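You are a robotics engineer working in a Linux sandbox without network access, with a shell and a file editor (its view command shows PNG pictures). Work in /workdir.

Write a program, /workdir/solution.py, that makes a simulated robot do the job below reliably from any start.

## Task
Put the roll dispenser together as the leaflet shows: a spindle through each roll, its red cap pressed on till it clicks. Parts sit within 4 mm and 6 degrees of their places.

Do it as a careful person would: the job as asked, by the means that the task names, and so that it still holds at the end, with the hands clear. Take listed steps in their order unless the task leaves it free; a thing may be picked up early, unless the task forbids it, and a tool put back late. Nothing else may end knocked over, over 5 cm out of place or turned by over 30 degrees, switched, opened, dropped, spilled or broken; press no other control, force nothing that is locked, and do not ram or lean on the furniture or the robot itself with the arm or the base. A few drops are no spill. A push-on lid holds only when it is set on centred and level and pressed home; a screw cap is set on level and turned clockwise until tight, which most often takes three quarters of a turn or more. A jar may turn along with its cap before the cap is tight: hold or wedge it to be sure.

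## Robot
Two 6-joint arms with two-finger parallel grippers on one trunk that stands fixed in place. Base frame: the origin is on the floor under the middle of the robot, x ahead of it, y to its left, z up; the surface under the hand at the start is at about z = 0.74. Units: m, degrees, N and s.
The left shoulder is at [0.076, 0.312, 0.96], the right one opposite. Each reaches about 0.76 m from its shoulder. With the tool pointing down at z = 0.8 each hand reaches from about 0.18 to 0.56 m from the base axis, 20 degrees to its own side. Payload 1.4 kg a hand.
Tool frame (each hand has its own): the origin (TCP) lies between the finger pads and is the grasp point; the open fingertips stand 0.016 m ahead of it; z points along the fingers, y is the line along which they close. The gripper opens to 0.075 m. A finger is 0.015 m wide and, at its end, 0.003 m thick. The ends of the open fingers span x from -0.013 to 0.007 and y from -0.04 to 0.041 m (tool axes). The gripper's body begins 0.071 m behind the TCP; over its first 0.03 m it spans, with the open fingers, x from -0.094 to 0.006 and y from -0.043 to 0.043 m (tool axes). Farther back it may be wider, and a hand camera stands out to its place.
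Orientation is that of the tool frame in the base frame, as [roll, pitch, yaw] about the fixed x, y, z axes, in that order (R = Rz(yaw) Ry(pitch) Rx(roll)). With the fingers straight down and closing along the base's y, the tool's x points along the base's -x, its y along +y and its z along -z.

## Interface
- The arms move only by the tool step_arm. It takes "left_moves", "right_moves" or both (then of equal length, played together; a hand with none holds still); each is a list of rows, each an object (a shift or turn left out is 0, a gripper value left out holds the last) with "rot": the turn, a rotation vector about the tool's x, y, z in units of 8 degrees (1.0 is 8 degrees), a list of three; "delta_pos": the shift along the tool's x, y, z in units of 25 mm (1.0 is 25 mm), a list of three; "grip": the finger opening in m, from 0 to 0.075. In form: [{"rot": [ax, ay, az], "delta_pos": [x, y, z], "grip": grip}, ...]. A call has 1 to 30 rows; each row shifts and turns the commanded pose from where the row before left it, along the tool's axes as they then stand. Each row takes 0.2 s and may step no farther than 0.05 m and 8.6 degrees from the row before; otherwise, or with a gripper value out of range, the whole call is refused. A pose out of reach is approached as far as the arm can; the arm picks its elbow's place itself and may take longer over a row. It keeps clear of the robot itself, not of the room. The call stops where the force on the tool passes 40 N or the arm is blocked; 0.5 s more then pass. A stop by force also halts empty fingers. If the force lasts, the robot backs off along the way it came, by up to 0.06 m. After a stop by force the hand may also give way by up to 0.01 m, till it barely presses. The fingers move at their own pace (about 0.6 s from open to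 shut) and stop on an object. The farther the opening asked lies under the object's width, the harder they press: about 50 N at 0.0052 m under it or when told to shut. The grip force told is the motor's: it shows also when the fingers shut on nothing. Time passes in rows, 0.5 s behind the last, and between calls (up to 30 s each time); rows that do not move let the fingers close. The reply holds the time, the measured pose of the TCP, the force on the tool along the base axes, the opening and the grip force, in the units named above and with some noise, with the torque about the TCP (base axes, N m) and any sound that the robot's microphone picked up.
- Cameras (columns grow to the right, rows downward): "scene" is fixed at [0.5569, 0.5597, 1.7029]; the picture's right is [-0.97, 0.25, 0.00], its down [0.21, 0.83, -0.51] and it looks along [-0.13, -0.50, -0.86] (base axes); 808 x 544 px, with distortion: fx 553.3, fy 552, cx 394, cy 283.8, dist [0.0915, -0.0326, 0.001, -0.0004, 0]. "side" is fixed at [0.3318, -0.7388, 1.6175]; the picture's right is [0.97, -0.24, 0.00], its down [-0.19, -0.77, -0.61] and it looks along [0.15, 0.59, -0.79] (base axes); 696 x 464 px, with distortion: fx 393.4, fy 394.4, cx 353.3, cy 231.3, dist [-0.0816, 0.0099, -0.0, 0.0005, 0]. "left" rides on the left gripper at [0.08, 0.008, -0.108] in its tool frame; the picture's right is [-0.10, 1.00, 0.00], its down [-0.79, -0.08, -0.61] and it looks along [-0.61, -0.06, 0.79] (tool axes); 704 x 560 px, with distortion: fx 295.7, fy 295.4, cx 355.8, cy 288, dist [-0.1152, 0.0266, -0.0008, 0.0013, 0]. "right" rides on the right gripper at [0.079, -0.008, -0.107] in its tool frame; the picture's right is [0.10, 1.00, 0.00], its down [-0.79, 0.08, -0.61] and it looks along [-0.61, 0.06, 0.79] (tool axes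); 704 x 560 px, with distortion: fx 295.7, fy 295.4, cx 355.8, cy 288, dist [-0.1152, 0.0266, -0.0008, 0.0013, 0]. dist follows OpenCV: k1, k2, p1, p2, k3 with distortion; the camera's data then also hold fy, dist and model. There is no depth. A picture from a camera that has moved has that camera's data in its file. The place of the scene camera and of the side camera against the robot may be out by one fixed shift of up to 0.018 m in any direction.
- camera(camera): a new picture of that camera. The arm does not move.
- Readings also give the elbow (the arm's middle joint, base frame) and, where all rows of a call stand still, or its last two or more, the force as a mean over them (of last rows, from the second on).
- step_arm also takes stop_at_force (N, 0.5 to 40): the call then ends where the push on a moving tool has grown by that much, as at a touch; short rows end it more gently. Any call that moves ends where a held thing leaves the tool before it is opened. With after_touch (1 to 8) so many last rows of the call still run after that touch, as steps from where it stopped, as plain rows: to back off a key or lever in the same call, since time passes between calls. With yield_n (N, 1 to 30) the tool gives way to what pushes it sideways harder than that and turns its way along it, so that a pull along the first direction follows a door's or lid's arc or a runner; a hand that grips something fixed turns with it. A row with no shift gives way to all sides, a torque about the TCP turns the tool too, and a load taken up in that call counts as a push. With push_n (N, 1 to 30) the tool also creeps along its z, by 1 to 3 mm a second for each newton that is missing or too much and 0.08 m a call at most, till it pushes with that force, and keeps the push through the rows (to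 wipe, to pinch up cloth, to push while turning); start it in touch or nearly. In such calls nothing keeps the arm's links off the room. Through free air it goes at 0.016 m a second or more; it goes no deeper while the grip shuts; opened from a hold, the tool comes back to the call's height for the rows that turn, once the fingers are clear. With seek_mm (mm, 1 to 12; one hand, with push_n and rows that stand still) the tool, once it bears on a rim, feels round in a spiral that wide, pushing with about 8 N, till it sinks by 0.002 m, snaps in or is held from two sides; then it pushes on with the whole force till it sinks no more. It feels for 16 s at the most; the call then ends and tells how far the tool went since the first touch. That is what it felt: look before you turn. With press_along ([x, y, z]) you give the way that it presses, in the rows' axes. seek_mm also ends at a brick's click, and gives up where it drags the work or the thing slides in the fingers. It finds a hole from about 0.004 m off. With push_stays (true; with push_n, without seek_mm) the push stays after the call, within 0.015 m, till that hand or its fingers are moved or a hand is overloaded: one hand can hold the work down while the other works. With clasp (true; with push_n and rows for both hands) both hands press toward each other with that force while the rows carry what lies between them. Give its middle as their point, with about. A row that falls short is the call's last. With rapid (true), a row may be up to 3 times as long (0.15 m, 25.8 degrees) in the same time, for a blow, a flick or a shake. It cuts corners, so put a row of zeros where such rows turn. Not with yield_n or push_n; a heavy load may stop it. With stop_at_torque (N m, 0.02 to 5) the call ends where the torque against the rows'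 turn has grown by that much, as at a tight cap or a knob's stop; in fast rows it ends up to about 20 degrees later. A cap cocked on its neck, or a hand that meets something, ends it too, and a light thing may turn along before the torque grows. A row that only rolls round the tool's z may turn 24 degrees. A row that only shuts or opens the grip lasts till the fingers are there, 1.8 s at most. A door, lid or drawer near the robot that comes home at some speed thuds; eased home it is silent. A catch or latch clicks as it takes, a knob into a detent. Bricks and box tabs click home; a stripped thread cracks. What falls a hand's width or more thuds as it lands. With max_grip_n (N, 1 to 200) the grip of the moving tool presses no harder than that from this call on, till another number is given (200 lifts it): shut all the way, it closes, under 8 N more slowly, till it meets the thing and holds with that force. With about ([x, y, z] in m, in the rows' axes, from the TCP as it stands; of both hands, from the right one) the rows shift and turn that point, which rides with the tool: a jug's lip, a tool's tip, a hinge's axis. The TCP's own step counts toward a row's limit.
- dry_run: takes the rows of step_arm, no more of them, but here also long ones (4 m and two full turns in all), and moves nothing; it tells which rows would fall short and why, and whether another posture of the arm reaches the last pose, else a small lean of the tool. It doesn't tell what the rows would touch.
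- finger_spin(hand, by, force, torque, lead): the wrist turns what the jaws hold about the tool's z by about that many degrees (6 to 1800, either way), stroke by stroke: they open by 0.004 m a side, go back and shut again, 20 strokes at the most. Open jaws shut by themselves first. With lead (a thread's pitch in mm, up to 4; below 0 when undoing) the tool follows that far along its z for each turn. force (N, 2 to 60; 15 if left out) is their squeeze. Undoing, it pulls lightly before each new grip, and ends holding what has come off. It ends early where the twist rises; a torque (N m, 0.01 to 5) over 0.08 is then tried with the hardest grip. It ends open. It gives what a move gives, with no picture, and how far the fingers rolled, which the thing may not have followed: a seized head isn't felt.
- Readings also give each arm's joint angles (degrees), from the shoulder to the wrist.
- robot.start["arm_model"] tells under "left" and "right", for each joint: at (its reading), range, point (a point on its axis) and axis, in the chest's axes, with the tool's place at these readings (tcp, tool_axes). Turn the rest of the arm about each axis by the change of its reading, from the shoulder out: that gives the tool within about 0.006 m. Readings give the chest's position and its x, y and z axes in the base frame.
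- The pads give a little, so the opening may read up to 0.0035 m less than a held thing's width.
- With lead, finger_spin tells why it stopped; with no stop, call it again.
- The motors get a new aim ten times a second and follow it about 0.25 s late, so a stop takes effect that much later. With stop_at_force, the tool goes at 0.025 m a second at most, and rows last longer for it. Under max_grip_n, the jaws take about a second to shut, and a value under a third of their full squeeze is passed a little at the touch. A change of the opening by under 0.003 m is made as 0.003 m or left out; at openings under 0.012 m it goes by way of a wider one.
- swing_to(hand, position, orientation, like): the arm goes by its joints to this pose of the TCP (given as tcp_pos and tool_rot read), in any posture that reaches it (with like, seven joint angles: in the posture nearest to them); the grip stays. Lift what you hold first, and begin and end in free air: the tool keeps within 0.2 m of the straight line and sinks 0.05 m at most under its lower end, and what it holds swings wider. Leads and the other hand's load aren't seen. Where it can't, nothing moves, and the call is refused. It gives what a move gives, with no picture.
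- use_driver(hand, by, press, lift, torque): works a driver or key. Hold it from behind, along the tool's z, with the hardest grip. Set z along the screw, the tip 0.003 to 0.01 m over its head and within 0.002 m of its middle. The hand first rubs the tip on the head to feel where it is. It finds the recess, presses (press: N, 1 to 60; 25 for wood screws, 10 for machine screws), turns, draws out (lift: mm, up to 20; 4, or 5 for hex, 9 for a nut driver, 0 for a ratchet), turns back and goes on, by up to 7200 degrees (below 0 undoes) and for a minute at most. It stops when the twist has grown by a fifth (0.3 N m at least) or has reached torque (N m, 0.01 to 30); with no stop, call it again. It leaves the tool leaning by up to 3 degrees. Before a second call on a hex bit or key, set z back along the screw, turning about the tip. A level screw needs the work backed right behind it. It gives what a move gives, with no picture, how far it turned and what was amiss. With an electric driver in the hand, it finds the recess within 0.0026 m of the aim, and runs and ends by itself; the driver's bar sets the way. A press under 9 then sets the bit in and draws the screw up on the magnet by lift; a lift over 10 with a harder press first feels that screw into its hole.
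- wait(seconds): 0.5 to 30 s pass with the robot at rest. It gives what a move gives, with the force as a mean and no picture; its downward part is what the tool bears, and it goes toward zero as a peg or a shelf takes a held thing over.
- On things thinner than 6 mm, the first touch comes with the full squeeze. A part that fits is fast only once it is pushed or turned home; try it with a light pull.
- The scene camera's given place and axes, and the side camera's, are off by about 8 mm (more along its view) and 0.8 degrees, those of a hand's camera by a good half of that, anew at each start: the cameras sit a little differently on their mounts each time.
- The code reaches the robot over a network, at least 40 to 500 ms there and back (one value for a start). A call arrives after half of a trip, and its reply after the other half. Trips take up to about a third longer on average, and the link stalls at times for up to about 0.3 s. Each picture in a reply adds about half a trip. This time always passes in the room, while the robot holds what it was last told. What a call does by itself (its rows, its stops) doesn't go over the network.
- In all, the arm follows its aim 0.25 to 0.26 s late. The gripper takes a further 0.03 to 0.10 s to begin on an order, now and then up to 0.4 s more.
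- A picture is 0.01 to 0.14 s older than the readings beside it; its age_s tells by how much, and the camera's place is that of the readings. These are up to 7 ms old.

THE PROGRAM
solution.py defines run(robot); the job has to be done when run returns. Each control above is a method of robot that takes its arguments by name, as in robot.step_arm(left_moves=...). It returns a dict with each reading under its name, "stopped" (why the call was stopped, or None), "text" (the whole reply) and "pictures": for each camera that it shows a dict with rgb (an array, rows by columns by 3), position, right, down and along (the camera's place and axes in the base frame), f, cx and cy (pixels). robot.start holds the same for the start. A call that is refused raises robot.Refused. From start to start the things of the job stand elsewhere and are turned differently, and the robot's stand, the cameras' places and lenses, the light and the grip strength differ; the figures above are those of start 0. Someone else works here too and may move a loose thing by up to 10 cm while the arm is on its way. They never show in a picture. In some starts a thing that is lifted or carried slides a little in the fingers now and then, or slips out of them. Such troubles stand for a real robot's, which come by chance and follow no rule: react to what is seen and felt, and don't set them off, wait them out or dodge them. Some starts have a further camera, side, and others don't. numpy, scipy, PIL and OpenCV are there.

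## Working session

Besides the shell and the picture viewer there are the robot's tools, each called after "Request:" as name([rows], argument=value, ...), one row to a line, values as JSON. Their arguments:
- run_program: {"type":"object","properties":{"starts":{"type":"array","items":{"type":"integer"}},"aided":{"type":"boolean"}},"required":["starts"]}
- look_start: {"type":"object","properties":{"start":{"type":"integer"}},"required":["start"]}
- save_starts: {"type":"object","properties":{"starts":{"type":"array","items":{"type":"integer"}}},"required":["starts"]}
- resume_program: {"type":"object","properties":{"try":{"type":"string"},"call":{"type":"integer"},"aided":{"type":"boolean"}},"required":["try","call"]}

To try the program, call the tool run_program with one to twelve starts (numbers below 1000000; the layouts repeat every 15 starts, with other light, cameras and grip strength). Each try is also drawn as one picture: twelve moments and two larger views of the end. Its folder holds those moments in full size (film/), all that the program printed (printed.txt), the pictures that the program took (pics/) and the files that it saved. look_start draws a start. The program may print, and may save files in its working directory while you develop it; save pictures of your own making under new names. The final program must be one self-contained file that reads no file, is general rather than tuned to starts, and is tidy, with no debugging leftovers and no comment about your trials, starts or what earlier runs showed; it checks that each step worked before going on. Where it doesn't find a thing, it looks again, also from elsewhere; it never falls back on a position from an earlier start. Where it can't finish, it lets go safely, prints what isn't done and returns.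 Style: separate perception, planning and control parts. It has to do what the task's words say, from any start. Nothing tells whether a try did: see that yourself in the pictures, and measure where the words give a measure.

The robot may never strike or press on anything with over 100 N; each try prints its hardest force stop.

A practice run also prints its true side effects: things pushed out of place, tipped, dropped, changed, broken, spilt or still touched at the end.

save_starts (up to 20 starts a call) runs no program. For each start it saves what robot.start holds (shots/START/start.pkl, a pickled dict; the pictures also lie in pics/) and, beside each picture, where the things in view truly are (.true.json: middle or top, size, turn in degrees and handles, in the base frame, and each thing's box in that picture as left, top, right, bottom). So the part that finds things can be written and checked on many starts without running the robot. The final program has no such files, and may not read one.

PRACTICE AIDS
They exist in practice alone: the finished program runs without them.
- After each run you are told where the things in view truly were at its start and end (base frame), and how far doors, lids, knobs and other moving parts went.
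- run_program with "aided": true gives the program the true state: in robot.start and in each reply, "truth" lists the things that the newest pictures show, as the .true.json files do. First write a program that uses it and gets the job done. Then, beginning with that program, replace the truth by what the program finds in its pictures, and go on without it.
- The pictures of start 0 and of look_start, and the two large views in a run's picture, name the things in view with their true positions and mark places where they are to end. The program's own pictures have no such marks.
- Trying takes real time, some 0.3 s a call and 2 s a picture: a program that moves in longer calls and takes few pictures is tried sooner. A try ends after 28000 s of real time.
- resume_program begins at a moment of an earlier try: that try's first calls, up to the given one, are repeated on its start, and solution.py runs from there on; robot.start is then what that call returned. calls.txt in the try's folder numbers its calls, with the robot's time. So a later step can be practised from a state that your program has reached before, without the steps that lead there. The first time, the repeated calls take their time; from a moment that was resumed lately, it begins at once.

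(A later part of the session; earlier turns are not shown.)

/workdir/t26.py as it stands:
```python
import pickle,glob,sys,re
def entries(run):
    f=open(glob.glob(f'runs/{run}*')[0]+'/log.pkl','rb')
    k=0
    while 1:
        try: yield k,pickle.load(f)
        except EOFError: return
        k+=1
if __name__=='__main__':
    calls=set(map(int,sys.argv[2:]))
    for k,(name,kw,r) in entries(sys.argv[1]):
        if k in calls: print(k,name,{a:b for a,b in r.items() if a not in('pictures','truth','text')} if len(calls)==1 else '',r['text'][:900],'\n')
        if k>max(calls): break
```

View /workdir/runs/015_start42/film.png

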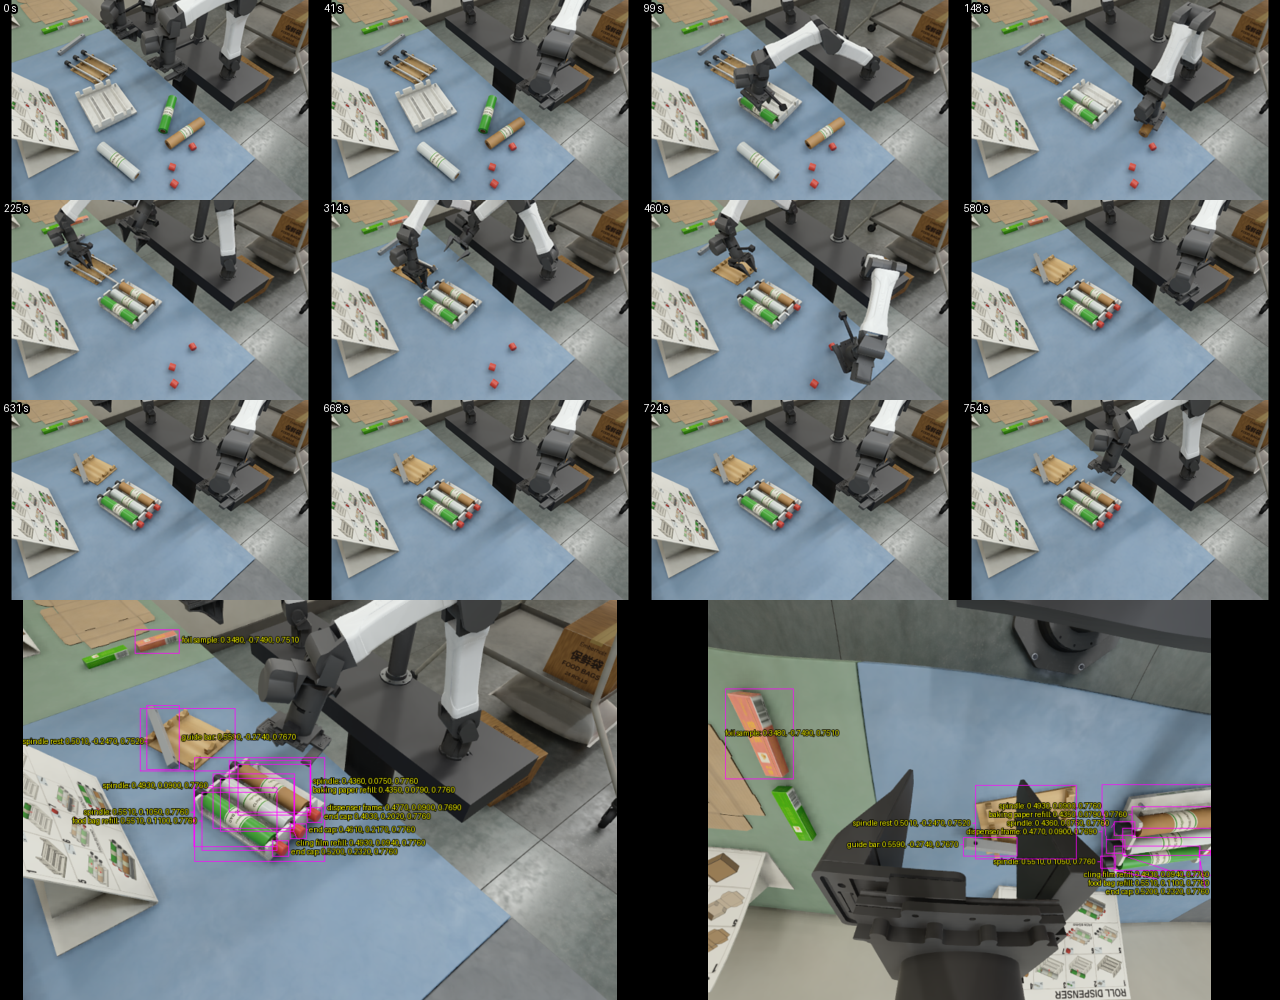

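```bash
cd /workdir && cat src/e_view.py src/f_eyes.py
```

```text
# ======================================================================================
# Perception: fitting a shape to a picture
# ======================================================================================
# A fitted pose with its weights and what is left of its error; how many edge points were sought, the parts of them
# that matched and that have the right colour, the evidence in all, the part of the shape in view, and the match at
# the edges that run across its length.
Sighting = namedtuple('Sighting', 'pose weights rest count matched coloured evidence share ends')


class View:
    """One picture: its lens, maps of how well each pixel suits each colour, and where the robot hides it."""

    def __init__(self, picture, table_tone=None):
        self.focus = np.array([picture['f'], picture.get('fy', picture['f'])])
        self.centre = np.array([picture['cx'], picture['cy']])
        self.distortion = np.r_[picture.get('dist', []), np.zeros(5)][:5]
        rgb = cv2.GaussianBlur(picture['rgb'].astype(np.float32), (0, 0), 0.7)
        self.size = np.array(rgb.shape[1::-1])
        self.red = rgb[..., 0]
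        self.contrast = rgb - 0.6 * rgb.mean(2, keepdims=True)
        red, green, blue = np.log(cv2.GaussianBlur(rgb, (0, 0), 0.7) + 4).transpose(2, 0, 1)
        tones = np.dstack([red - blue, red + blue - 2 * green, (red + green + blue) / 3])
        self.table_tone = self.find_table(tones, table_tone)
        warm, pink, light = (tones - self.table_tone.astype(np.float32)).transpose(2, 0, 1)
        plain = ramp(warm, 0.05, 0.16) * ramp(warm, 0.75, 0.5) * ramp(np.abs(pink), 0.45, 0.25)
        self.colours = np.array([
            plain * ramp(light, -0.3, 0.1),
            plain * ramp(light, -0.9, -0.5),
            plain,
            ramp(light, -0.35, -0.7) * ramp(np.abs(pink), 0.5, 0.3) * ramp(warm, 0.9, 0.6) * ramp(warm, 0, 0.1),
            ramp(pink, 0.25, 0.55) * ramp(warm, 0.4, 0.7),
            ramp(pink, -0.5, -0.9) * ramp(warm + pink, 0.1, -0.3),
            ramp(warm, 0.5, 0.75) * ramp(pink, 0.35, 0.15) * ramp(warm + pink, 0.2, 0.45),
            ramp(warm, 0.16, 0.08) * ramp(np.abs(pink), 0.16, 0.08) * ramp(light, -0.8, -0.5)])
        self.open = np.pad(np.ones(self.size[::-1] - 8, np.uint8), 4)

    @staticmethod
    def find_table(tones, guess):
        """The table is the bluest large surface."""
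        tones = tones[::4, ::4].reshape(-1, 3)
        tones = tones[tones[:, 2] > 3.7]
        tone = np.median(tones[tones[:, 0] <= np.percentile(tones[:, 0], 12)], 0) if guess is None else guess
        for _ in range(3):
            near = norm(tones[:, :2] - tone[:2], axis=1) < 0.07
            if near.mean() > 0.04:
                tone = np.median(tones[near], 0)
        return tone

    def project(self, points):
        """Pixels of points in the camera's frame; far outside the picture for what the lens can't see."""
        flat = points[..., :2] / np.maximum(points[..., 2:], 1e-3)
        x, y = flat[..., :1], flat[..., 1:]
        k1, k2, p1, p2, k3 = self.distortion
        r2 = np.minimum(x * x + y * y, 3.0)
        bent = flat * (1 + r2 * (k1 + r2 * (k2 + r2 * k3)) + 2 * (p1 * y + p2 * x)) + r2 * (p2, p1)
        return bent * self.focus + self.centre

    def cover(self, points, margin=3):
        """Marks the convex hull of the points as hidden."""
        points = points[points[:, 2] > 0.02]
        if len(points) > 2:
            hull = cv2.convexHull(np.clip(self.project(points), -3000, 3000).astype(np.int32))
            cv2.fillConvexPoly(self.open, hull, 0)
            cv2.polylines(self.open, [hull], True, 0, 2 * margin + 1)

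    def index(self, pixels):
        pixels = np.clip(pixels + 0.5, 0, self.size - 1).astype(np.int32)
        return pixels[..., 1], pixels[..., 0]

    def shows(self, pixels):
        return self.open[self.index(pixels)] > 0

    def suits(self, pixels, colour):
        return self.colours[(colour, *self.index(pixels))]

    def redness(self, pixels):
        return self.red[self.index(pixels)] + 1

    def sample(self, pixels):
        pixels = pixels.astype(np.float32)
        return cv2.remap(self.contrast, pixels, None, cv2.INTER_LINEAR, borderMode=cv2.BORDER_REPLICATE)


class Fitter:
    """Finds the pose, in the camera's frame, that lays a shape's edges on those of a picture."""

    def __init__(self, view, shape, others=()):
        self.view, self.shape, self.others = view, shape, others
        self.random, self.whole = np.random.default_rng(0), 1

    def in_plain_view(self, points):
        plain = self.view.shows(self.view.project(points))
        for shape, other in self.others:
            back = inverse(other)
            plain &= ~shape.hides(apply(back, points), back[:3, 3], 2 * MM)
        return plain

    def shows_patch(self, T, number):
        points, colour = self.shape.patches[number]
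        pixels = self.view.project(apply(T, points))
        return (self.view.suits(pixels, colour) * self.view.shows(pixels)).mean() > 0.4

    def visible(self, T):
        """The edges that neither point at the camera nor lie behind other things."""
        eye = inverse(T)[:3, 3]
        edges = self.shape.outline(eye)
        keep = norm(np.cross(edges.tangent, unit(edges.point - eye)), axis=1) > 0.3
        self.whole = keep.sum()
        for shape, other in self.others:
            back = inverse(other)
            keep[keep] = ~shape.hides(apply(back @ T, edges.point[keep]), back[:3, 3], 0.0)
        return subset(edges, keep & (apply(T, edges.point)[:, 2] > 0.03))

    def laid(self, edges, T):
        """Pixels, outward normals, the pixels' change with a twist, and pixels to a metre."""
        points = apply(T, edges.point)
        pixels = self.view.project(points)
        lens = (self.view.project(points[:, None] + 1e-5 * np.eye(3)) - pixels[:, None]).transpose(0, 2, 1) / 1e-5
        along = unit(np.einsum('nij,nj->ni', lens, edges.tangent @ T[:3, :3].T))
        normals = along[:, ::-1] * (-1, 1)
        facing = np.einsum('ni,nij,nj->n', normals, lens, edges.outward @ T[:3, :3].T)
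        J = np.concatenate([lens, np.cross((points - T[:3, 3])[:, None], lens)], 2)
        return pixels, normals * np.where(facing < 0, -1, 1)[:, None], J, self.view.focus[0] / points[:, 2]

    def scatter(self, T, cov):
        """Tries many poses drawn from the prior, in ever narrower rounds, by the colours along the outline.

        Points that alone pin down some way of moving, as at the end of a long thing, weigh the more.
        """
        view, edges = self.view, self.visible(T)
        edges = subset(edges, (np.abs(view.project(apply(T, edges.point)) - view.centre) < view.size * 0.6).all(1))
        rim = edges.outward.any(1)
        edges = subset(edges, np.argsort(self.random.random(len(rim)) * np.where(rim, 1, 3))[:180])
        if len(edges.point) < 8:
            return T
        rim = edges.outward.any(1)
        values, vectors = np.linalg.eigh(cov)
        root = vectors * np.sqrt(np.maximum(values, 0))
        centre, width = np.zeros(6), 1.3
        for _ in range(6):
            pixels, normals, J, scale = self.laid(edges, nudged(T, root @ centre))
            across = np.einsum('ni,nik->nk', normals, J @ root)
            blur = width * np.percentile(norm(across, axis=1), 80)
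            if blur < 0.9:
                break
            weight = (across @ np.linalg.inv(across.T @ across + 30 * np.eye(6)) * across).sum(1)
            weight = 0.6 * weight / weight.sum() + 0.4 / len(weight)
            draws = self.random.normal(size=(1500 if blur > 6 else 500, 6)) * width
            tried = pixels + (draws @ (J @ root).reshape(-1, 6).T).reshape(len(draws), -1, 2)
            step = normals * np.clip(np.minimum(blur / 2, 4 * MM * scale), 2, 8)[:, None]
            gain = rim * (view.suits(tried - step, edges.colour) - view.suits(tried + step, edges.colour))
            if blur < 8:
                jump = np.abs(view.sample(tried + 1.2 * normals) - view.sample(tried - 1.2 * normals)).sum(2)
                gain = gain + 0.6 * jump / (jump + 15)
            score = (gain * view.shows(tried)) @ weight - 0.002 * ((centre + draws) ** 2).sum(1)
            best = np.argsort(-score)[:8]
            best = best[norm((tried[best] - tried[best[0]]).mean(1), axis=1) < blur / 2]
            centre, width = centre + draws[best].mean(0), width * 0.42
        return nudged(T, root @ centre)

    def find_edges(self, edges, pixels, normals, reach):
        """How far along each normal the likeliest edge lies, and how clear it is."""
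        offsets = np.arange(-reach - 1, reach + 1.01, 0.5)
        line = pixels[:, None] + normals[:, None] * offsets[:, None]
        aside = (normals[:, ::-1] * (1, -1))[:, None]
        profile = sum(self.view.sample(line + k * aside) for k in (-1, 0, 1)) / 3
        slope = norm(profile[:, 2:] - profile[:, :-2], axis=2)
        middle, line, offsets = slope[:, 1:-1], line[:, 2:-2], offsets[2:-2]
        colour, step = edges.colour[:, None], 2 * normals[:, None]
        sides = self.view.suits(line - step, colour) - self.view.suits(line + step, colour)
        score = middle / (middle + 4) * (1 + 0.7 * sides * edges.outward.any(1)[:, None])
        score *= np.exp(-(offsets / reach) ** 2) * ((middle >= slope[:, 2:]) & (middle > slope[:, :-2]) & (middle > 1.8))
        rows, best = np.arange(len(pixels)), score.argmax(1)
        a, b, c = (slope[rows, best + k] for k in range(3))
        return offsets[best] + 0.25 * (a - c) / np.minimum(a - 2 * b + c, -1e-6), (score.max(1) > 0) * np.minimum(b / 6, 1)

    def fit(self, expected, cov, floor=spread(0.25, 0.1)):
        """The sighting nearest to the expected pose, or None where too little of the shape is in view."""
        cov = cov + spread(0.3, 0.15)
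        T, stiffness = self.scatter(expected, cov), np.linalg.inv(cov)
        for turn_number, reach in enumerate((4, 3, 2, 2)):
            if turn_number % 2 == 0:
                edges = self.visible(T)
                edges = subset(edges, self.view.shows(self.view.project(apply(T, edges.point))))
                if len(edges.point) < 10:
                    return None
            pixels, normals, J, scale = self.laid(edges, T)
            J = np.einsum('ni,nik->nk', normals, J)
            offsets, clear = self.find_edges(edges, pixels, normals, reach)
            noise = 0.5 * np.sqrt(max(1.0, clear.sum() / 50))
            step, strayed = np.zeros(6), twist_between(expected, T)
            for _ in range(5):
                weight = clear / (1 + ((offsets - J @ step) / (0.35 * reach)) ** 2) ** 2 / noise ** 2
                step = np.linalg.solve(J.T * weight @ J + stiffness, J.T * weight @ offsets - stiffness @ strayed)
            T = nudged(T, step)
        misses, rim = offsets - J @ step, edges.outward.any(1)
        swell = rim * np.hypot(0.3, 0.25 * MM * scale)
        packed = np.linalg.qr(np.c_[J, swell, misses] * np.sqrt(weight)[:, None], mode='r')[:6]
        A, bias, rest = packed[:, :6], packed[:, 6], packed[:, 7]
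        whiten = np.linalg.inv(np.linalg.cholesky(np.eye(6) + np.outer(bias, bias) + A @ floor @ A.T))
        hits = (clear > 0) & (np.abs(misses) < 1.1)
        inside = self.view.suits(pixels - 2.5 * normals, edges.colour)[rim]
        ends = hits[rim & (np.abs(J[:, :3] @ T[:3, 0]) > 0.35 * scale)]
        return Sighting(T, whiten @ A, whiten @ rest, len(hits), hits.mean(), inside.mean() if rim.any() else 0.0,
                        (clear * hits).sum() - 0.6 * (~hits).sum(), len(hits) / self.whole,
                        ends.mean() if len(ends) >= 8 else 1.0)


# ======================================================================================
# Perception: finding and following the things
# ======================================================================================
# Things that look like no other, and so can show where a camera stands.
LANDMARKS = ('frame', *ROLLS, 'bar')
# Parts of these larger things can be taken for the thing, so they have to be found first.
MISTAKABLE = {'white roll': ['frame'], 'bar': ['frame', 'rest'], **dict.fromkeys(SPINDLES, ['frame', 'rest', 'bar'])}
SEARCH_YAWS = {'leaflet': range(-140, -39, 2), **dict.fromkeys(('rest', *SPINDLES), range(0, 360, 4)),
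               **dict.fromkeys(('frame', 'bar', *ROLLS), range(0, 180, 4)), **dict.fromkeys(CAPS, range(0, 180, 10))}
# What a picture shows: the things seen, those that should have been, which of those on the table
# lie where they were expected and which don't, and the belief that follows from it.
Findings = namedtuple('Findings', 'seen amiss unmoved moved outcome')


class Sweep:
    """Searches the whole table, as one picture shows it, for a shape's colours."""
    STEP = 0.004
    XS, YS = np.arange(0.0, 1.1, STEP), np.arange(-1.1, 1.1, STEP)
    GRID = np.stack(np.meshgrid(XS, YS, [0.0], indexing='ij'), -1).reshape(-1, 3)

    def __init__(self, view, camera):
        self.view, self.to_camera, self.pixels = view, inverse(camera), {}
        blue = (self.layer(TABLE, BLUE) > 0).reshape(len(self.XS), -1).astype(np.uint8)
        top = self.GRID[cv2.morphologyEx(blue, cv2.MORPH_OPEN, np.ones((7, 7), np.uint8)).ravel() > 0, :2]
        self.low, self.high = (top.min(0), top.max(0)) if len(top) else (np.zeros(2), np.ones(2))
        low, high = np.maximum(self.low - 0.1, (0.12, -0.95)), np.minimum(self.high + 0.1, (0.9, 0.95))
        self.spots = np.flatnonzero(((self.GRID[:, :2] > low) & (self.GRID[:, :2] < high)).all(1))

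    def layer(self, height, colour):
        """A plan of the colour at this height: 0.5 where it shows, -0.5 where not, 0 where hidden."""
        height = TABLE + round((height - TABLE) / 0.006) * 0.006
        if height not in self.pixels:
            self.pixels[height] = self.view.index(self.view.project(apply(self.to_camera, self.GRID + EZ * height)))
        return ((self.view.colours[colour] - 0.5) * self.view.open)[self.pixels[height]]

    def offsets(self, points, yaw):
        cells = np.round(points @ turn(EZ * yaw).T / self.STEP).astype(int)
        return cells[:, 0] * len(self.YS) + cells[:, 1]

    @staticmethod
    def mean(layer, spots, offsets):
        return layer.take(spots + offsets[:, None], mode='clip').mean(0)

    def candidates(self, shape, lie, yaws, count=6):
        patches = [(apply(lie, points), colour) for points, colour in shape.patches]
        layers = [self.layer(points[:, 2].mean(), colour) for points, colour in patches]
        corners = apply(lie, np.vstack(shape.corners))
        low, high, main = corners.min(0) - 0.007, corners.max(0) + 0.007, patches[0][1]
        shares = lattice(*[np.linspace(0, 1, 7)] * 2, [0])
        ring = low + shares[(shares[:, :2] % 1 == 0).any(1)] * (high - low)
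        around = np.minimum(self.layer(TABLE, main), self.layer(min(high[2] - 0.007, TABLE + 0.05), main))
        size = (high - low)[:2]
        stride = 2 if size.min() > 0.05 else 1
        spots = self.spots[(self.spots % len(self.YS) % stride == 0) & (self.spots // len(self.YS) % stride == 0)]
< truncated lines 263-314 >
...belief.known() and min(self.doubt(thing, camera) for thing in belief.known()) > 0.015:
            return seen
        sweep = Sweep(view, belief.pose(camera))
        for thing in THINGS:
            sought = thing not in belief.parent or thing in amiss and belief.parent[thing] in (None, 'rest')
            if sought and self.search(thing, sweep, camera):
                seen.add(thing)
        if name == 'scene':
            belief.table_top = sweep.low, sweep.high
        for cap in seen.intersection(CAPS):
            if belief.parent[cap] is None:
                self.tell_ends(cap, view, camera)
        return seen

    def place_camera(self, name, picture, tool):
        belief, camera = self.belief, f'camera {name}'
        axes = np.c_[picture['right'], picture['down'], picture['along']]
        given = pose(picture['position'], Rotation.from_matrix(axes).as_matrix())
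        if name not in HANDS:
            if not belief.knows(camera):
                belief.put(camera, None, given, spread(10, 0.8))
        elif name in self.given_mount:
            belief.set_reading(name, given @ inverse(self.given_mount[name]))
        else:
            self.given_mount[name] = inverse(tool) @ given
            belief.put(camera, name, self.given_mount[name], spread(4.5, 0.4))

    def calibrate(self, hand, view):
        belief, camera = self.belief, f'camera {hand}'
        sighting = Fitter(view, FingerEdges(belief.opening[hand])).fit(*belief.expected(hand, camera), spread(0.3, 0.3))
        if sighting and sighting.matched > 0.7:
            belief.learn(hand, camera, sighting)
            self.calibrated.add(hand)

    def cover_robot(self, view, camera):
        belief = self.belief
        to_camera = inverse(belief.pose(camera))
        for corners in mount_shape().corners:
            view.cover(apply(to_camera, lattice(*np.linspace(corners.min(0), corners.max(0), 8).T)))
        for hand in HANDS:
            own = camera == f'camera {hand}'
            for corners in belief.gripper(hand).corners[:-1 if own else None]:
                points = np.vstack([corners, (corners[:, None] + corners).reshape(-1, 3) / 2])
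                view.cover(apply(to_camera @ belief.pose(hand), points))
            if not own:
                centres = belief.balls(hand, belief.joints(hand))
                balls = apply(to_camera, centres[:, None] + ARM_RADIUS * unit(lattice(*[(-1, 0, 1)] * 3)))
                for pair in zip(balls, balls[1:]):
                    view.cover(np.vstack(pair))

    def fitter(self, thing, view, camera, shape=None):
        """Given a shape for the thing with all that it bears, that hides nothing of it."""
        belief = self.belief
        to_camera = inverse(belief.pose(camera))
        others = [name for name in belief.known() if name != thing and not (shape and belief.parent[name] == thing)]
        return Fitter(view, shape or belief.shapes[thing], [(belief.shapes[name], to_camera @ belief.pose(name)) for name in others])

    def whole_shape(self, thing):
        """The frame moves with the parts on it; the rest is searched for once, while the spindles lie on it."""
        belief = self.belief
        parts = [(belief.shapes[name], belief.local[name]) for name in belief.children(thing)]
        return rest_shape(True) if thing == 'rest' else Assembly(belief.shapes[thing], parts)

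    def doubt(self, thing, camera):
        return np.sqrt(np.trace(self.belief.expected(thing, camera)[1][:3, :3]))

    def follow_all(self, view, camera, wanted):
        belief, seen = self.belief, {}
        things = [thing for thing in belief.known() if self.is_in_view(thing, view, camera)]
        due = [thing for thing in things if thing != 'rest' and (thing in wanted or self.should_show(thing, view, camera))]

        def rank(thing):
            if thing not in LANDMARKS:
                return 1 + (thing in ('leaflet', 'rest'))
            sighting = self.sight(thing, view, camera, False)
            return -sighting.matched ** 2 * sighting.share * (1.5 if thing == 'frame' else 1) if sighting else 0
        things.sort(key=rank)
        for may_have_moved, thing in itertools.product((False, True), things):
            if thing not in seen and belief.knows(thing) and (seen or thing in LANDMARKS or self.doubt(thing, camera) < 0.012):
                if self.follow(thing, view, camera, may_have_moved):
                    seen[thing] = may_have_moved
        loose = {thing for thing in (*seen, *due) if belief.parent[thing] is None and thing != 'leaflet'}
        moved = {thing for thing in loose if seen.get(thing, True)}
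        return Findings(set(seen), set(due) - set(seen), loose - moved, moved, belief.snapshot())

    def realign(self, name, view):
        """Doubts the camera's place, and finds it roughly by fitting all things as one shape."""
        belief, camera = self.belief, f'camera {name}'
        belief.loosen(*((f'joints {name}', np.eye(6) * (1.2 * DEG) ** 2) if name in HANDS else (camera, spread(6, 0.6))))
        first, *others = [thing for thing in belief.known() if thing not in ('leaflet', 'rest') and belief.parent[thing] not in HANDS]
        scene = Assembly(belief.shapes[first], [(belief.shapes[thing], belief.relative(thing, first)[0]) for thing in others])
        sighting = Fitter(view, scene).fit(*belief.expected(first, camera), spread(2, 0.4))
        if sighting and sighting.matched > 0.55:
            belief.learn(first, camera, sighting)

    @staticmethod
    def is_astray(findings):
        """Where most things fail to show, the camera's place is wrong rather than theirs."""
        return len(findings.amiss & {*ROLLS, *CAPS}) > max(1, len(findings.seen & {'frame', *ROLLS, *CAPS}))

    def is_in_view(self, thing, view, camera):
        belief = self.belief
        if belief.parent[thing] in HANDS:
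            return thing not in SPINDLES or camera != f'camera {belief.parent[thing]}'
        points = np.vstack([points for points, _ in belief.shapes[thing].patches])
        return view.shows(view.project(apply(belief.relative(thing, camera)[0], points))).any()

    def sight(self, thing, view, camera, may_have_moved):
        """A believable sighting of a known thing near its place, or None."""
        belief = self.belief
        expected, cov = belief.expected(thing, camera)
        axes = twist_turn((inverse(belief.pose(camera)) @ belief.pose(belief.parent[thing]))[:3, :3])
        fitter = self.fitter(thing, view, camera, self.whole_shape(thing) if may_have_moved and thing == 'frame' else None)
        sighting = fitter.fit(expected, cov + axes @ belief.play(thing, may_have_moved) @ axes.T, self.floor(thing))
        strict = may_have_moved or belief.parent[thing] not in HANDS and self.doubt(thing, camera) > 0.01
        return sighting if self.believable(sighting, strict) else None

    def follow(self, thing, view, camera, may_have_moved):
        """Returns whether it saw the thing; a poor match at the old place yields to a good one nearby."""
        belief = self.belief
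        sighting = self.sight(thing, view, camera, may_have_moved)
        if sighting is None:
            return False
        if not may_have_moved and belief.parent[thing] is None and thing in LANDMARKS and sighting.matched < 0.72:
            rival = self.sight(thing, view, camera, True)
            if rival and rival.matched > sighting.matched + 0.1 and norm((rival.pose - sighting.pose)[:3, 3]) > 0.004:
                return False
        play = belief.play(thing, may_have_moved)
        belief.loosen(thing, play)
        if belief.surprise(thing, camera, sighting) > 22:
            belief.loosen(thing, -play)
            return False
        belief.learn(thing, camera, sighting)
        return True

    @staticmethod
    def believable(sighting, strict):
        if sighting is None or sighting.coloured < (0.35 if sighting.matched > 0.8 else 0.55) or sighting.ends < 0.46:
            return False
        if strict:
            return sighting.matched > 0.64 and sighting.count >= 30 and sighting.share > 0.4
        return sighting.matched > 0.5 and sighting.count >= 20

    @staticmethod
    def floor(thing):
        """The least error of a sighting; the leaflet's sheet is only roughly known."""
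        return spread(6, 1.5) if thing == 'leaflet' else spread(0.25, 0.1)

    def should_show(self, thing, view, camera):
        points = apply(self.belief.relative(thing, camera)[0], self.belief.shapes[thing].patches[0][0])
        return self.fitter(thing, view, camera).in_plain_view(points).mean() > 0.7

    def note_absences(self, view, camera, seen):
        """Forgets a thing whose place shows empty; a part on the frame only after several such pictures."""
        belief = self.belief
        for thing in belief.known():
            parent = belief.parent.get(thing)
            if thing in seen:
                self.absences[thing] = 0
            elif belief.knows(thing) and thing != 'rest' and (parent in (None, 'rest') or parent in seen):
                self.absences[thing] += self.is_gone(thing, view, camera)
                if self.absences[thing] > (2 if parent == 'frame' else 0):
                    self.absences[thing] = 0
                    belief.forget(thing)

    def is_gone(self, thing, view, camera):
        """Whether a thing's place lies in plain view and shows neither its colour nor its edges."""
        fitter, (expected, cov) = self.fitter(thing, view, camera), self.belief.expected(thing, camera)
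        deviation = np.sqrt(np.diag(cov)[:3])
        points, colour = fitter.shape.patches[0]
        points = apply(expected, points)
        plain = fitter.in_plain_view(points)
        if norm(deviation) > 0.02 or plain.mean() < 0.5:
            return False
        shifts = lattice((-2, -1, 0, 1, 2), (-2, -1, 0, 1, 2), [0]) * deviation
        if view.suits(view.project(points[plain] + shifts[:, None]), colour).mean(1).max() > 0.45:
            return False
        sighting = fitter.fit(expected, cov)
        return sighting is not None and sighting.matched < 0.7

    def places(self, thing, sweep):
        """Groups of poses at which a thing may lie, the likeliest first."""
        belief = self.belief
        if not all(map(belief.knows, MISTAKABLE.get(thing, ()))):
            return
        lies = [stance(thing)]
        if thing in SPINDLES:
            yield from ([T] for T in belief.pose('rest') @ REST_SLOTS if not self.is_taken(thing, T, False))
            lies.append(pose(EZ * TABLE) @ REST_SLOTS[1])
        quarters = 4 if thing in ('frame', *CAPS) else 1
        for k, lie in enumerate(lies):
            for place in sweep.candidates(self.whole_shape(thing), lie, np.array(SEARCH_YAWS[thing]) * DEG):
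                if not self.is_taken(thing, place, k == 0):
                    yield [nudged(place, np.r_[0, 0, 0, EZ * quarter * np.pi / 2]) for quarter in range(quarters)]

    def search(self, thing, sweep, camera):
        belief, before = self.belief, self.belief.snapshot()
        for group in self.places(thing, sweep):
            found = [self.try_place(thing, T, sweep.view, camera) for T in group]
            if any(found):
                sighting, T = max(filter(None, found), key=lambda entry: entry[0].evidence)
                belief.forget(thing)
                belief.put(thing, None, T, lying(60, 30))
                belief.learn(thing, camera, sighting)
                for spindle, slot in zip(SPINDLES, REST_SLOTS) if thing == 'rest' else ():
                    belief.put(spindle, 'rest', slot, spread((2, 0.7, 0.7), 0.3))
                return True
        belief.restore(before)
        return False

    def try_place(self, thing, T, view, camera):
        """A good sighting near a pose on the table, and that pose bettered; or None."""
        belief = self.belief
        for _ in range(2):
            belief.put(thing, None, T, lying(8, 20 if thing in CAPS else 5))
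            fitter = self.fitter(thing, view, camera, self.whole_shape(thing))
            sighting = fitter.fit(*self.around(thing, camera), self.floor(thing))
            if sighting is None or sighting.matched < 0.35:
                return None
            seen = belief.pose(camera) @ sighting.pose
            T = nudged(T, twist_between(T, seen) * (1, 1, 0, 0, 0, 1))
            least = 0.64 if thing in ('frame', 'rest') else 0.7
            if self.believable(sighting, True) and sighting.matched > least and sighting.matched * sighting.share > 0.42:
                whole = thing not in ('rest', *SPINDLES) or fitter.shows_patch(sighting.pose, 1)
                return (sighting, T) if whole and not self.is_taken(thing, seen, T[2, 3] < stance(thing)[2, 3] + 0.005) else None
        return None

    def around(self, thing, camera):
        """The pose to fit a candidate from: its place in the picture is known, its tilt and distance less so."""
        expected, cov = self.belief.expected(thing, camera)
        ray = unit(expected[:3, 3])
        across = np.c_[np.eye(3) - np.outer(ray, ray), np.zeros((3, 3))]
        cov = cov - cov @ across.T @ np.linalg.solve(across @ cov @ across.T + np.eye(3) * 0.008 ** 2, across @ cov)
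        return expected, cov

    def is_taken(self, thing, T, on_table=True):
        """Whether another thing fills that place or, for a thing that is to lie on the table, the room under it."""
        belief = self.belief
        points = apply(T, belief.shapes[thing].patches[0][0])
        levels = [points, points * (1, 1, 0) + EZ * (TABLE + 0.004)] if on_table else [points]
        others = [name for name in belief.known() if thing not in (name, belief.parent[name]) and (on_table or name != 'rest')]
        return any((belief.shapes[name].distance(apply(inverse(belief.pose(name)), level)) < 0.006).mean() > 0.4
                   for name in others for level in levels)

    def tell_ends(self, cap, view, camera):
        """The bore is darker than the rim round it; the closed end is even."""
        belief = self.belief
        T = belief.relative(cap, camera)[0]
        slant = -unit(T[:3, 3]) @ T[:3, 0]
        bore_size = abs(slant) * 0.012 * view.focus[0] / T[2, 3]
        ring = np.array([turn(EX * angle) @ EY for angle in np.arange(12) * np.pi / 6])
        middle, rim = (apply(T, EX * np.sign(slant) * CAP_HALF + ring * radius) for radius in (0.002, 0.01))
        if bore_size > 3.5 and self.fitter(cap, view, camera).in_plain_view(middle).all():
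            ratio = np.median(view.redness(view.project(middle))) / np.median(view.redness(view.project(rim)))
            vote = (ramp(ratio, 0.85, 0.72) - 0.7 * ramp(ratio, 0.86, 0.94)) * ramp(bore_size, 3, 8)
            belief.mouth_votes[cap] += vote * np.sign(slant)
            if belief.mouth_votes[cap] < 0:
                belief.mouth_votes[cap] *= -1
                belief.local[cap] = belief.local[cap] @ HALF_TURN
```

```bash
cd /workdir && sed -n 314,363p runs/015_start38/trace.txt | cut -c1-230; grep -n "stopped\|blocked" runs/015_start*/trace.txt | cut -c1-260
```

```text
==== fit_cap() after call 291 t473
  292 t477 approach>go>travel L n6 at[509 585 811] F[-4 -2  0] w44.7 lead[ 0 -1  0 -2  3 -1] push0   
293 LOOK left by approach 0.3s c1:7,-1,-1/-1
  294 t478 go>settle>line L n1 at[512 596 813] F[5 2 0] w44.7 lead[0 0 0 0 0 0] push0   
  295 t479 go>settle>line L n1 at[511 596 816] F[4 2 0] w44.7 lead[ 0 -1  0  0 -1  0] push0   
296 LOOK left by approach 0.3s c1:7,-1,-1/-1
  297 t481 take>close_in>line L n3 at[517 613 788] F[-6 -4  1] w44.7 lead[ 0  0  0  0 -1  0] push0   
  298 t482 close_in>settle>line L n1 at[518 612 786] F[-5 -3  0] w44.7 lead[ 0 -1  1  0 -1  0] push0   
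  299 t483 take>close_in>line L n3 at[519 625 760] F[1 0 0] w44.7 lead[ 0  0  1 -1 -1  0] push0   
  300 t484 close_in>settle>line L n1 at[521 624 758] F[ 1 -1  0] w44.7 lead[0 0 1 0 0 0] push0   
  301 t485 take>close_in>grip L n1 at[521 624 758] F[-2 -2  1] w26.7 lead[ 0 -1  1  0 -1  0] push0   
  302 t487 shift>lift>line L n5 at[521 623 813] F[ 0  1 -1] w26.7 lead[ 0 -1  0  0  0  0] push0   
  303 t491 go>park>travel R n19 at[ 285 -419  944] F[1 0 0] w41.8 lead[ 0 -4 -2  5 -3 -1] push0   
  304 t496 lay_down>go>travel L n22 at[277  38 804] F[-2  2  0] w26.7 lead[ 0 -1  0  1 -1  0] push0 on frame [ 252.3 -128.3   59.3] [-57.    5.5   0.5]  
305 LOOK left by lay_down 0.5s rest:-5,-5,0/-1 bar:-11,-12,0/0 c1:-4,-4,0/-5
  306 t498 shift>lay_down>line L n3 at[280  33 771] F[1 0 0] w26.7 lead[ 0 -1  0  0  0  0] push0 on frame [ 258.2 -126.9   26.7] [-56.9   6.3  -0.1]  
  307 t500 shift>lay_down>line L n2 at[280  32 757] F[0 1 9] w26.7 lead[ 0 -1  0  0  0  0] push0 on frame [ 258.6 -126.9   12.4] [-57.    6.3  -0.2]  
  308 t501 lay_down>let_go>grip L n1 at[283  32 757] F[-1  2  5] w43.8 lead[ 0 -1  0  0 -1  1] push0   
  309 t502 let_go>back_off>line L n4 at[283  63 808] F[ 1 -2 -1] w43.8 lead[ 0 -1  0  1  0  0] push0   
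310 LOOK left by lay_down 0.5s rest:-5,-5,0/-1 bar:-9,-12,-1/0 c1:-4,-2,0/-2
  311 t505 approach>go>travel L n9 at[280   4 814] F[-2  4 -1] w43.8 lead[ 0 -1  0  0  0  0] push0   
312 LOOK left by approach 0.4s rest:-5,-5,0/-1 c1:-4,-1,0/-2
  313 t507 take>close_in>line L n3 at[277  17 785] F[ 1 -2 -2] w43.8 lead[ 0 -1  0  0  0  0] push0   
  314 t508 close_in>settle>line L n1 at[279  17 787] F[ 0 -2  0] w43.8 lead[ 0 -1  0  0  0  0] push0   
  315 t509 take>close_in>line L n3 at[280  25 762] F[0 0 1] w43.8 lead[ 0 -1  0  0  0  0] push0   
  316 t510 close_in>settle>line L n1 at[280  28 758] F[-1  2  0] w43.8 lead[ 0 -1  0  0  0  0] push0   
  317 t511 take>close_in>grip L n1 at[280  28 758] F[-2  1  1] w26.7 lead[ 0 -1  0  0  0  0] push0   
  318 t513 fetch>lift>line L n5 at[280  28 814] F[ 0  1 -2] w26.7 lead[ 0 -1  0  1  0  0] push0 on frame [ 256.3 -125.9   69.8] [-56.8   7.2   0.1]  
TROUBLE the right hand has no clear way ['attempt', 'method', 'fit_cap', 'hold_knob', 'approach', 'go']
  319 t514 clear_hands>empty_hand>exert L n1 at[280  28 816] F[ 2 -2 -2] w26.7 lead[ 0 -1  0  1  0  0] push0 on frame [ 256.4 -125.8   70.8] [-56.9   7.1   0. ]  
  320 t516 lay_down>go>travel L n4 at[307  29 808] F[ 1 -2 -1] w26.7 lead[ 0 -1  0  0  0  0] push0 on frame [259.3 -97.3  63.5] [-46.5  33.4   0. ]  
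321 LOOK left by lay_down 0.8s frame:0,-2,0/-1 rest:-6,-5,0/-1 c1:-4,-2,0/-3
  322 t518 empty_hand>lay_down>line L n3 at[307  27 773] F[0 0 1] w26.7 lead[ 0 -1  0  0  0  0] push0 on frame [259.4 -97.9  27.8] [-46.4  33.6  -0.1]  
  323 t519 empty_hand>lay_down>line L n3 at[308  25 757] F[-2  2  3] w26.7 lead[ 0 -1  0  0  0  0] push0 on frame [260.9 -97.1  12.3] [-46.   34.1   0.5]  
  324 t520 lay_down>let_go>grip L n1 at[310  25 757] F[0 1 3] w43.8 lead[ 0 -1  0  0 -1  0] push0   
  325 t522 let_go>back_off>line L n4 at[298   6 809] F[ 1  0 -1] w43.8 lead[ 0 -1  0  1  0  0] push0   
326 LOOK left by lay_down 0.7s frame:-1,-2,0/-1 rest:-7,-5,0/-1 c1:-5,-2,0/178
  327 t523 clear_hands>empty_hand>exert R n1 at[ 284 -419  943] F[ 1 -1  1] w41.8 lead[0 0 0 0 0 0] push0   
  328 t527 clear_hands>park>travel L n16 at[272 420 967] F[3 0 0] w43.8 lead[ 1  0  0  1 -1  0] push0   
  329 t528 clear_hands>park>travel R n1 at[ 270 -420  969] F[ 0  0 -1] w41.8 lead[0 0 0 0 0 0] push0   
330 LOOK scene by recover 1.4s frame:-1,-2,0/-1 rest:(434,-58,740/-122) green:0,-3,0/-1 white:0,-2,0/-2 brown:0,-2,0/-1 bar:-10,-9,-1/-1 s1:-1,-2,1/-1 s2:0,-3,0/-1 s3:0,-4,0/179 c1:-5,-2,0/178 c2:2,-1,0/-1 c3:2,-2,-1/-1
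331 LOOK side by recover 1.1s frame:-1,-2,0/-1 rest:(434,-58,740/-122) brown:0,-2,0/-1 bar:-10,-9,0/-1 s1:0,-2,1/-1 c3:2,-2,0/-1
==== fit_cap() after call 331 t528
  332 t535 approach>go>travel L n16 at[302   5 814] F[ 1 -1  1] w43.8 lead[ 0 -1  0  1  0  0] push0   
333 LOOK left by approach 0.6s frame:-1,-2,0/-1 rest:-6,-5,0/-1 c1:-5,-2,0/178
  334 t537 take>close_in>line L n3 at[306  14 787] F[ 0 -1  1] w43.8 lead[ 0 -1  0  0  0  0] push0   
  335 t538 take>close_in>line L n3 at[313  25 759] F[-1  3  1] w43.8 lead[ 0 -1  0  0  0  0] push0   
  336 t539 take>close_in>grip L n1 at[314  24 759] F[0 2 1] w27.0 lead[ 0 -1  0  0  0  0] push0   
  337 t541 fetch>lift>line L n5 at[313  25 817] F[ 1 -3 -1] w27.0 lead[ 0 -1  0  1  0  0] push0 on frame [263.4 -91.7  70.8] [-46.3  33.7   0.2]  
TROUBLE the right hand has no clear way ['attempt', 'method', 'fit_cap', 'hold_knob', 'approach', 'go']
```

```bash
cd /workdir && sed -n 50,112p src/f_eyes.py; cat dev.py rl.py
```

```text
        ring = low + shares[(shares[:, :2] % 1 == 0).any(1)] * (high - low)
        around = np.minimum(self.layer(TABLE, main), self.layer(min(high[2] - 0.007, TABLE + 0.05), main))
        size = (high - low)[:2]
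        stride = 2 if size.min() > 0.05 else 1
        spots = self.spots[(self.spots % len(self.YS) % stride == 0) & (self.spots // len(self.YS) % stride == 0)]
        found = []
        for yaw in yaws:
            offsets = [self.offsets(points, yaw) for points, _ in patches]
            left = spots
            for pair in offsets[0][[[1, -2], [2, -1]]]:
                left = left[self.mean(layers[0], left, pair) > 0.1]
            inside = np.mean([self.mean(layer, left, o) for layer, o in zip(layers, offsets)], 0)
            score = 2 * inside if patches[-1][1] == BLUE else inside - self.mean(around, left, self.offsets(ring, yaw))
            found += [(score[k], left[k], yaw) for k in np.argsort(-score)[:30] if score[k] > 0.3]
        chosen = []
        for score, spot, yaw in sorted(found, reverse=True):
            if len(chosen) < count and all(norm(self.GRID[spot] - p) > np.clip(0.4 * size.min(), 0.025, 0.05) for p, _ in chosen):
                chosen.append((self.GRID[spot], yaw))
        return [flat_pose(*p, yaw) @ lie for p, yaw in chosen]


class Eyes:
    """Brings each new picture into the belief."""

    def __init__(self, belief):
        self.belief = belief
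        self.given_mount, self.table_tone, self.calibrated = {}, {}, set()
        self.absences = dict.fromkeys(THINGS, 0)

    def see(self, name, picture, tool=None, wanted=()):
        """Follows the known things, searches for the others, and returns those that it saw.

        Where things aren't at their places, it first tries whether a wrong place of the camera explains that.
        A thing that is wanted or should show, and still isn't seen, is searched for, too.
        """
        belief, camera = self.belief, f'camera {name}'
        self.place_camera(name, picture, tool)
        view = View(picture, self.table_tone.get(name))
        self.table_tone[name] = view.table_tone
        if name in HANDS and name not in self.calibrated and not belief.load(name):
            self.calibrate(name, view)
        self.cover_robot(view, camera)
        before = belief.snapshot()
        findings = self.follow_all(view, camera, wanted)
        if len(findings.moved) >= 2 or self.is_astray(findings):
            belief.restore(before)
            self.realign(name, view)
            rival = self.follow_all(view, camera, wanted)
            if self.is_astray(findings) or len(rival.unmoved) >= len(findings.unmoved) + 2:
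                findings = rival
        if self.is_astray(findings):
            belief.restore(before)
            return set()
        belief.restore(findings.outcome)
        seen, amiss = findings[:2]
        self.note_absences(view, camera, seen)
        if belief.known() and min(self.doubt(thing, camera) for thing in belief.known()) > 0.015:
            return seen
        sweep = Sweep(view, belief.pose(camera))
        for thing in THINGS:
            sought = thing not in belief.parent or thing in amiss and belief.parent[thing] in (None, 'rest')
            if sought and self.search(thing, sweep, camera):
                seen.add(thing)
import pickle,json,glob,time,sys,os
for f in sorted(glob.glob('/workdir/src/[a-w]_*.py')): exec(compile(open(f).read(),f,'exec'))
from mont import mont
np.set_printoptions(precision=2,suppress=True,linewidth=190)
def truth(start):
    T={}
    for f in glob.glob(f'/workdir/shots/{start}/pics/*.true.json'):
        for t in json.load(open(f))['things']:
            if 'centre' in t: T[(t['name'],tuple(t['centre']))]=t
    return [T[k] for k in sorted(T)]
def start_of(s): return pickle.load(open(f'/workdir/shots/{s}/start.pkl','rb'))
TW=np.array([MM]*3+[DEG]*3)
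KIND={'dispenser frame':['frame'],'spindle rest':['rest'],'food bag refill':['green roll'],'cling film refill':['white roll'],'baking paper refill':['brown roll'],'guide bar':['bar'],'spindle':list(SPINDLES),'end cap':list(CAPS)}
def read_pose(r,h): return pose(r[h+'_tcp_pos'],Rotation.from_euler('xyz',r[h+'_tool_rot'],degrees=True).as_matrix())
def compare(B,TR):
    out=[]
    for n in THINGS:
        if not B.knows(n): out.append(n+':-'); continue
        T=B.pose(n); c=[t for t in TR if n in KIND.get(t['name'],[])]
        if not c: out.append('%s:(%.3f %.3f %.0f)'%(n,T[0,3],T[1,3],heading(T)/DEG)); continue
        t=min(c,key=lambda t:norm(t['centre'][:2]-T[:2,3])); yaw=t['yaw']-(90 if n in SPINDLES+CAPS else 0)
        out.append('%s:%d/%d'%(n.replace('spindle ','s').replace(' roll','').replace('ap ',''),norm(t['centre'][:2]-T[:2,3])/MM,wrap(heading(T)/DEG-yaw,180 if n in ROLLS+('bar','rest') else 360)))
    return ' '.join(out)
def drawn(B,E,name,p,z=1,things=None,gain=1):
    v=View(p,E.table_tone.get(name)); cam='camera '+name; E.cover_robot(v,cam); im=np.clip(p['rgb'][:,:,::-1]*float(gain),0,255).astype(np.uint8); e=cv2.morphologyEx(v.open,cv2.MORPH_GRADIENT,np.ones((2,2),np.uint8))>0; im[e]=(0,200,200)
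    im=cv2.resize(im,None,fx=z,fy=z,interpolation=cv2.INTER_CUBIC)
    for n in things or B.known():
        F=E.fitter(n,v,cam); T=B.relative(n,cam)[0]; ed=F.visible(T); u=v.project(apply(T,ed.point))
        for a,b in zip(u[v.shows(u)],ed.outward.any(1)[v.shows(u)]): cv2.circle(im,tuple(((a+.5)*z*16-8).astype(int).tolist()),10,(255,0,255) if b else (0,0,255),-1,shift=4)
    return im
def fresh(st,verbose=False):
    B=Belief(); E=Eyes(B)
    if verbose: chatty(E,verbose)
    for h in HANDS: B.set_reading(h,read_pose(st,h)); B.opening[h]=st[h+'_width']
    return B,E
def load_log(path):
    f=open(path if path.endswith('.pkl') else glob.glob(f'/workdir/runs/{path}*')[0]+'/log.pkl','rb'); L=[]
    while 1:
        try: L.append(pickle.load(f))
        except EOFError: return L
def load_state(path):
    B=Belief(); E=Eyes(B); b,e=pickle.load(open(path,'rb'))[:2]; B.__dict__.update(b); E.__dict__.update(e); return B,E

def chatty(E,who=True):
    fitter=E.fitter
    def wrapped(t,view,cam,shape=None):
        F=fitter(t,view,cam,shape); fit=F.fit
        def f(*a):
            s=fit(*a)
            if who is True or t in who: print('   ',t,cam[7:],'sd%.1f'%(np.sqrt(np.trace(a[1][:3,:3]))/MM),None if s is None else '%d m%.2f c%.2f e%.0f sh%.2f'%s[3:8], '' if s is None else 'surp %.1f'%E.belief.surprise(t,cam,s), '' if s is None else (E.belief.pose(cam)@s.pose)[:3,3]/MM, '' if s is None else round(heading(E.belief.pose(cam)@s.pose)/DEG))
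            return s
        F.fit=f; return F
    E.fitter=wrapped
# replay a look: rl.py run call [who] ; draws before/after
from dev import *
run,call=sys.argv[1],int(sys.argv[2]); who=sys.argv[3].split(',') if len(sys.argv)>3 else True
d=glob.glob(f'runs/{run}*')[0]
def entry(d,call):
    f=open(d+'/log.pkl','rb')
    for k in range(call+1): e=pickle.load(f)
    return e
name,kw,r=entry(d,call); cam=kw['camera']; p=r['pictures'][cam]
B,E=load_state(f'{d}/pre{call}.pkl'); wanted=pickle.load(open(f'{d}/pre{call}.pkl','rb'))[-1]
chatty(E,who)
t=time.time(); seen=E.see(cam,p,None,wanted); print(seen,'%.1f'%(time.time()-t))
for n in B.children('frame'): print(n,B.local[n][:3,3]/MM)
cv2.imwrite('v/a.png',drawn(B,E,cam,p,z=float(os.environ.get('Z',1.6))))
```

```bash
cd /workdir && cat t27.py; sed -i 's/01\[1-9\]/015/' t27.py; python3 t27.py | cut -c1-250; grep -h "snap" runs/015*/trace.txt | cut -c1-170
```

```text
from t26 import *
import collections
for d in sorted(glob.glob('runs/01[1-9]_start*')):
    c=collections.defaultdict(list)
    try:
        for k,(name,kw,r) in entries(d[5:]):
            if name=='start': continue
            for line in r['text'].split('\n'):
                if 'out of reach' in line or 'stopped' in line or 'short' in line: c[re.sub(r'[\d.]+','#',line)[:170]].append(k)
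    except Exception as e: print('ERR',e)
    print(d)
    for a,b in c.items(): print('   ',a,b[:12])
runs/015_start31
    stopped in row # (left hand): the held thing left the tool; the commanded pose is now the measured one [40]
runs/015_start38
    stopped in row # (left hand): the force on the tool passed its limit at # N (the readings are from after the stop); the commanded pose is now the measured one [284]
runs/015_start41
runs/015_start42
    stopped in row # (left hand): the held thing left the tool; the commanded pose is now the measured one [76]
    stopped in row # (right hand): the held thing left the tool; the commanded pose is now the measured one [364]
runs/015_start44
runs/015_start55
    stopped in row # (left hand): the force on the tool passed its limit at # N (the readings are from after the stop); the commanded pose is now the measured one [314]
  253 t426 press_cap>push_on>exert L n2 at[440 431 781] F[-3 12  0] w26.7 lead[ 0 -1  1 -1  0  0] push12 on frame [-122.9   74.7   36.2] [57.3 -0.1  1.1]  snap
  253 t426 press_cap>push_on>exert R n2 at[465 176 779] F[  4 -11   0] w27.0 lead[ 0  0  1  1  0 -1] push12   snap
  216 t374 press_cap>push_on>exert L n2 at[315 -62 786] F[-2 17 -3] w26.8 lead[ 1  0  0  1  1 -1] push16 on frame [-120.6  -44.2   41.6] [57.3 -0.9  1.6]  snap
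  216 t374 press_cap>push_on>exert R n2 at[ 261 -314  782] F[ -4 -20   0] w26.7 lead[ 0  0  0  0  0 -1] push16   snap
  244 t411 press_cap>push_on>exert L n2 at[373 -76 787] F[ 4 24 -1] w26.8 lead[1 0 0 1 1 0] push22 on frame [-117.7   15.1   40.9] [57.3 -0.9  1.5]  snap
  244 t411 press_cap>push_on>exert R n2 at[ 319 -324  784] F[ -7 -27   0] w26.8 lead[ 0 -1  0  0  0 -1] push22   snap
  284 t475 press_cap>push_on>exert L n1 at[431 -89 785] F[ 9 18 -2] w26.8 lead[1 0 0 1 1 0] push19 on frame [-119.7   73.5   39.7] [57.3 -0.9  1.7]  snap
  284 t475 press_cap>push_on>exert R n1 at[ 380 -337  782] F[ -4 -20   5] w26.9 lead[0 0 0 0 0 0] push19   snap
  279 t449 press_cap>push_on>exert L n2 at[400 197 781] F[-2 16 -2] w26.7 lead[1 0 0 0 1 0] push16 on frame [-124.6  -45.2   36.9] [57.3 -0.3  0.6]  snap
  279 t449 press_cap>push_on>exert R n2 at[459 -48 783] F[  2 -19   1] w26.7 lead[-1  0  1 -1 -1 -1] push16   snap
  314 t495 press_cap>push_on>exert L n1 at[517 219 784] F[-6 27 -2] w26.7 lead[1 0 0 1 1 0] push25 on frame [-119.2   73.9   38.5] [57.3 -1.2  1.3]  snap
  314 t495 press_cap>push_on>exert R n1 at[571 -12 785] F[ 13 -27   0] w26.7 lead[-1  1 -1  2  0  0] push25   snap
  348 t541 press_cap>push_on>exert L n2 at[461 207 786] F[-1 15  0] w26.7 lead[1 0 0 1 1 0] push16 on frame [-121.7   16.4   38.7] [57.3 -0.5  1.4]  snap
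  348 t541 press_cap>push_on>exert R n2 at[516 -33 781] F[  0 -19  -1] w26.7 lead[-1  0  0  1 -1  0] push16   snap
  279 t429 press_cap>push_on>exert L n2 at[434 -47 784] F[ 6 14 -1] w26.8 lead[1 0 0 1 1 0] push16 on frame [-120.    73.9   40. ] [57.3 -0.7  1.4]  snap
  279 t429 press_cap>push_on>exert R n2 at[ 389 -298  782] F[ -5 -19   1] w26.6 lead[ 0 -1  1  0  0 -1] push16   snap
  319 t490 press_cap>push_on>exert L n2 at[376 -36 786] F[ 1 15 -3] w26.6 lead[ 1  0  0  1  1 -1] push16 on frame [-119.2   15.5   41.1] [57.3 -0.9  1.3]  snap
  319 t490 press_cap>push_on>exert R n2 at[ 328 -287  782] F[ -5 -16   0] w26.8 lead[ 0 -1  0  0  0  0] push16   snap
  352 t533 press_cap>push_on>exert L n2 at[317 -25 787] F[ 5 22 -2] w26.6 lead[1 0 0 0 1 0] push22 on frame [-119.2  -44.5   41.8] [57.3 -1.   1.8]  snap
  352 t533 press_cap>push_on>exert R n2 at[ 269 -275  784] F[ -6 -26   1] w26.8 lead[ 0 -1  0  0 -1 -1] push22   snap
  266 t440 press_cap>push_on>exert L n2 at[305 460 780] F[ 0 14 -1] w26.7 lead[ 0  0  0 -1  2  0] push16 on frame [-120.7  -45.4   35.1] [57.3 -0.   2. ]  snap
  266 t440 press_cap>push_on>exert R n2 at[307 208 786] F[  2 -13   2] w26.7 lead[ 0  1  0  0 -1  0] push16   snap
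  366 t586 press_cap>push_on>exert L n2 at[367 464 781] F[ 0 12  0] w26.9 lead[ 1 -1  0  0  0 -1] push12 on frame [-121.8   16.2   35.3] [57.3  0.2  1.3]  snap
  366 t586 press_cap>push_on>exert R n2 at[365 206 785] F[ 4 -8 -1] w26.7 lead[ 0  1 -2  2 -1  0] push12   snap
```

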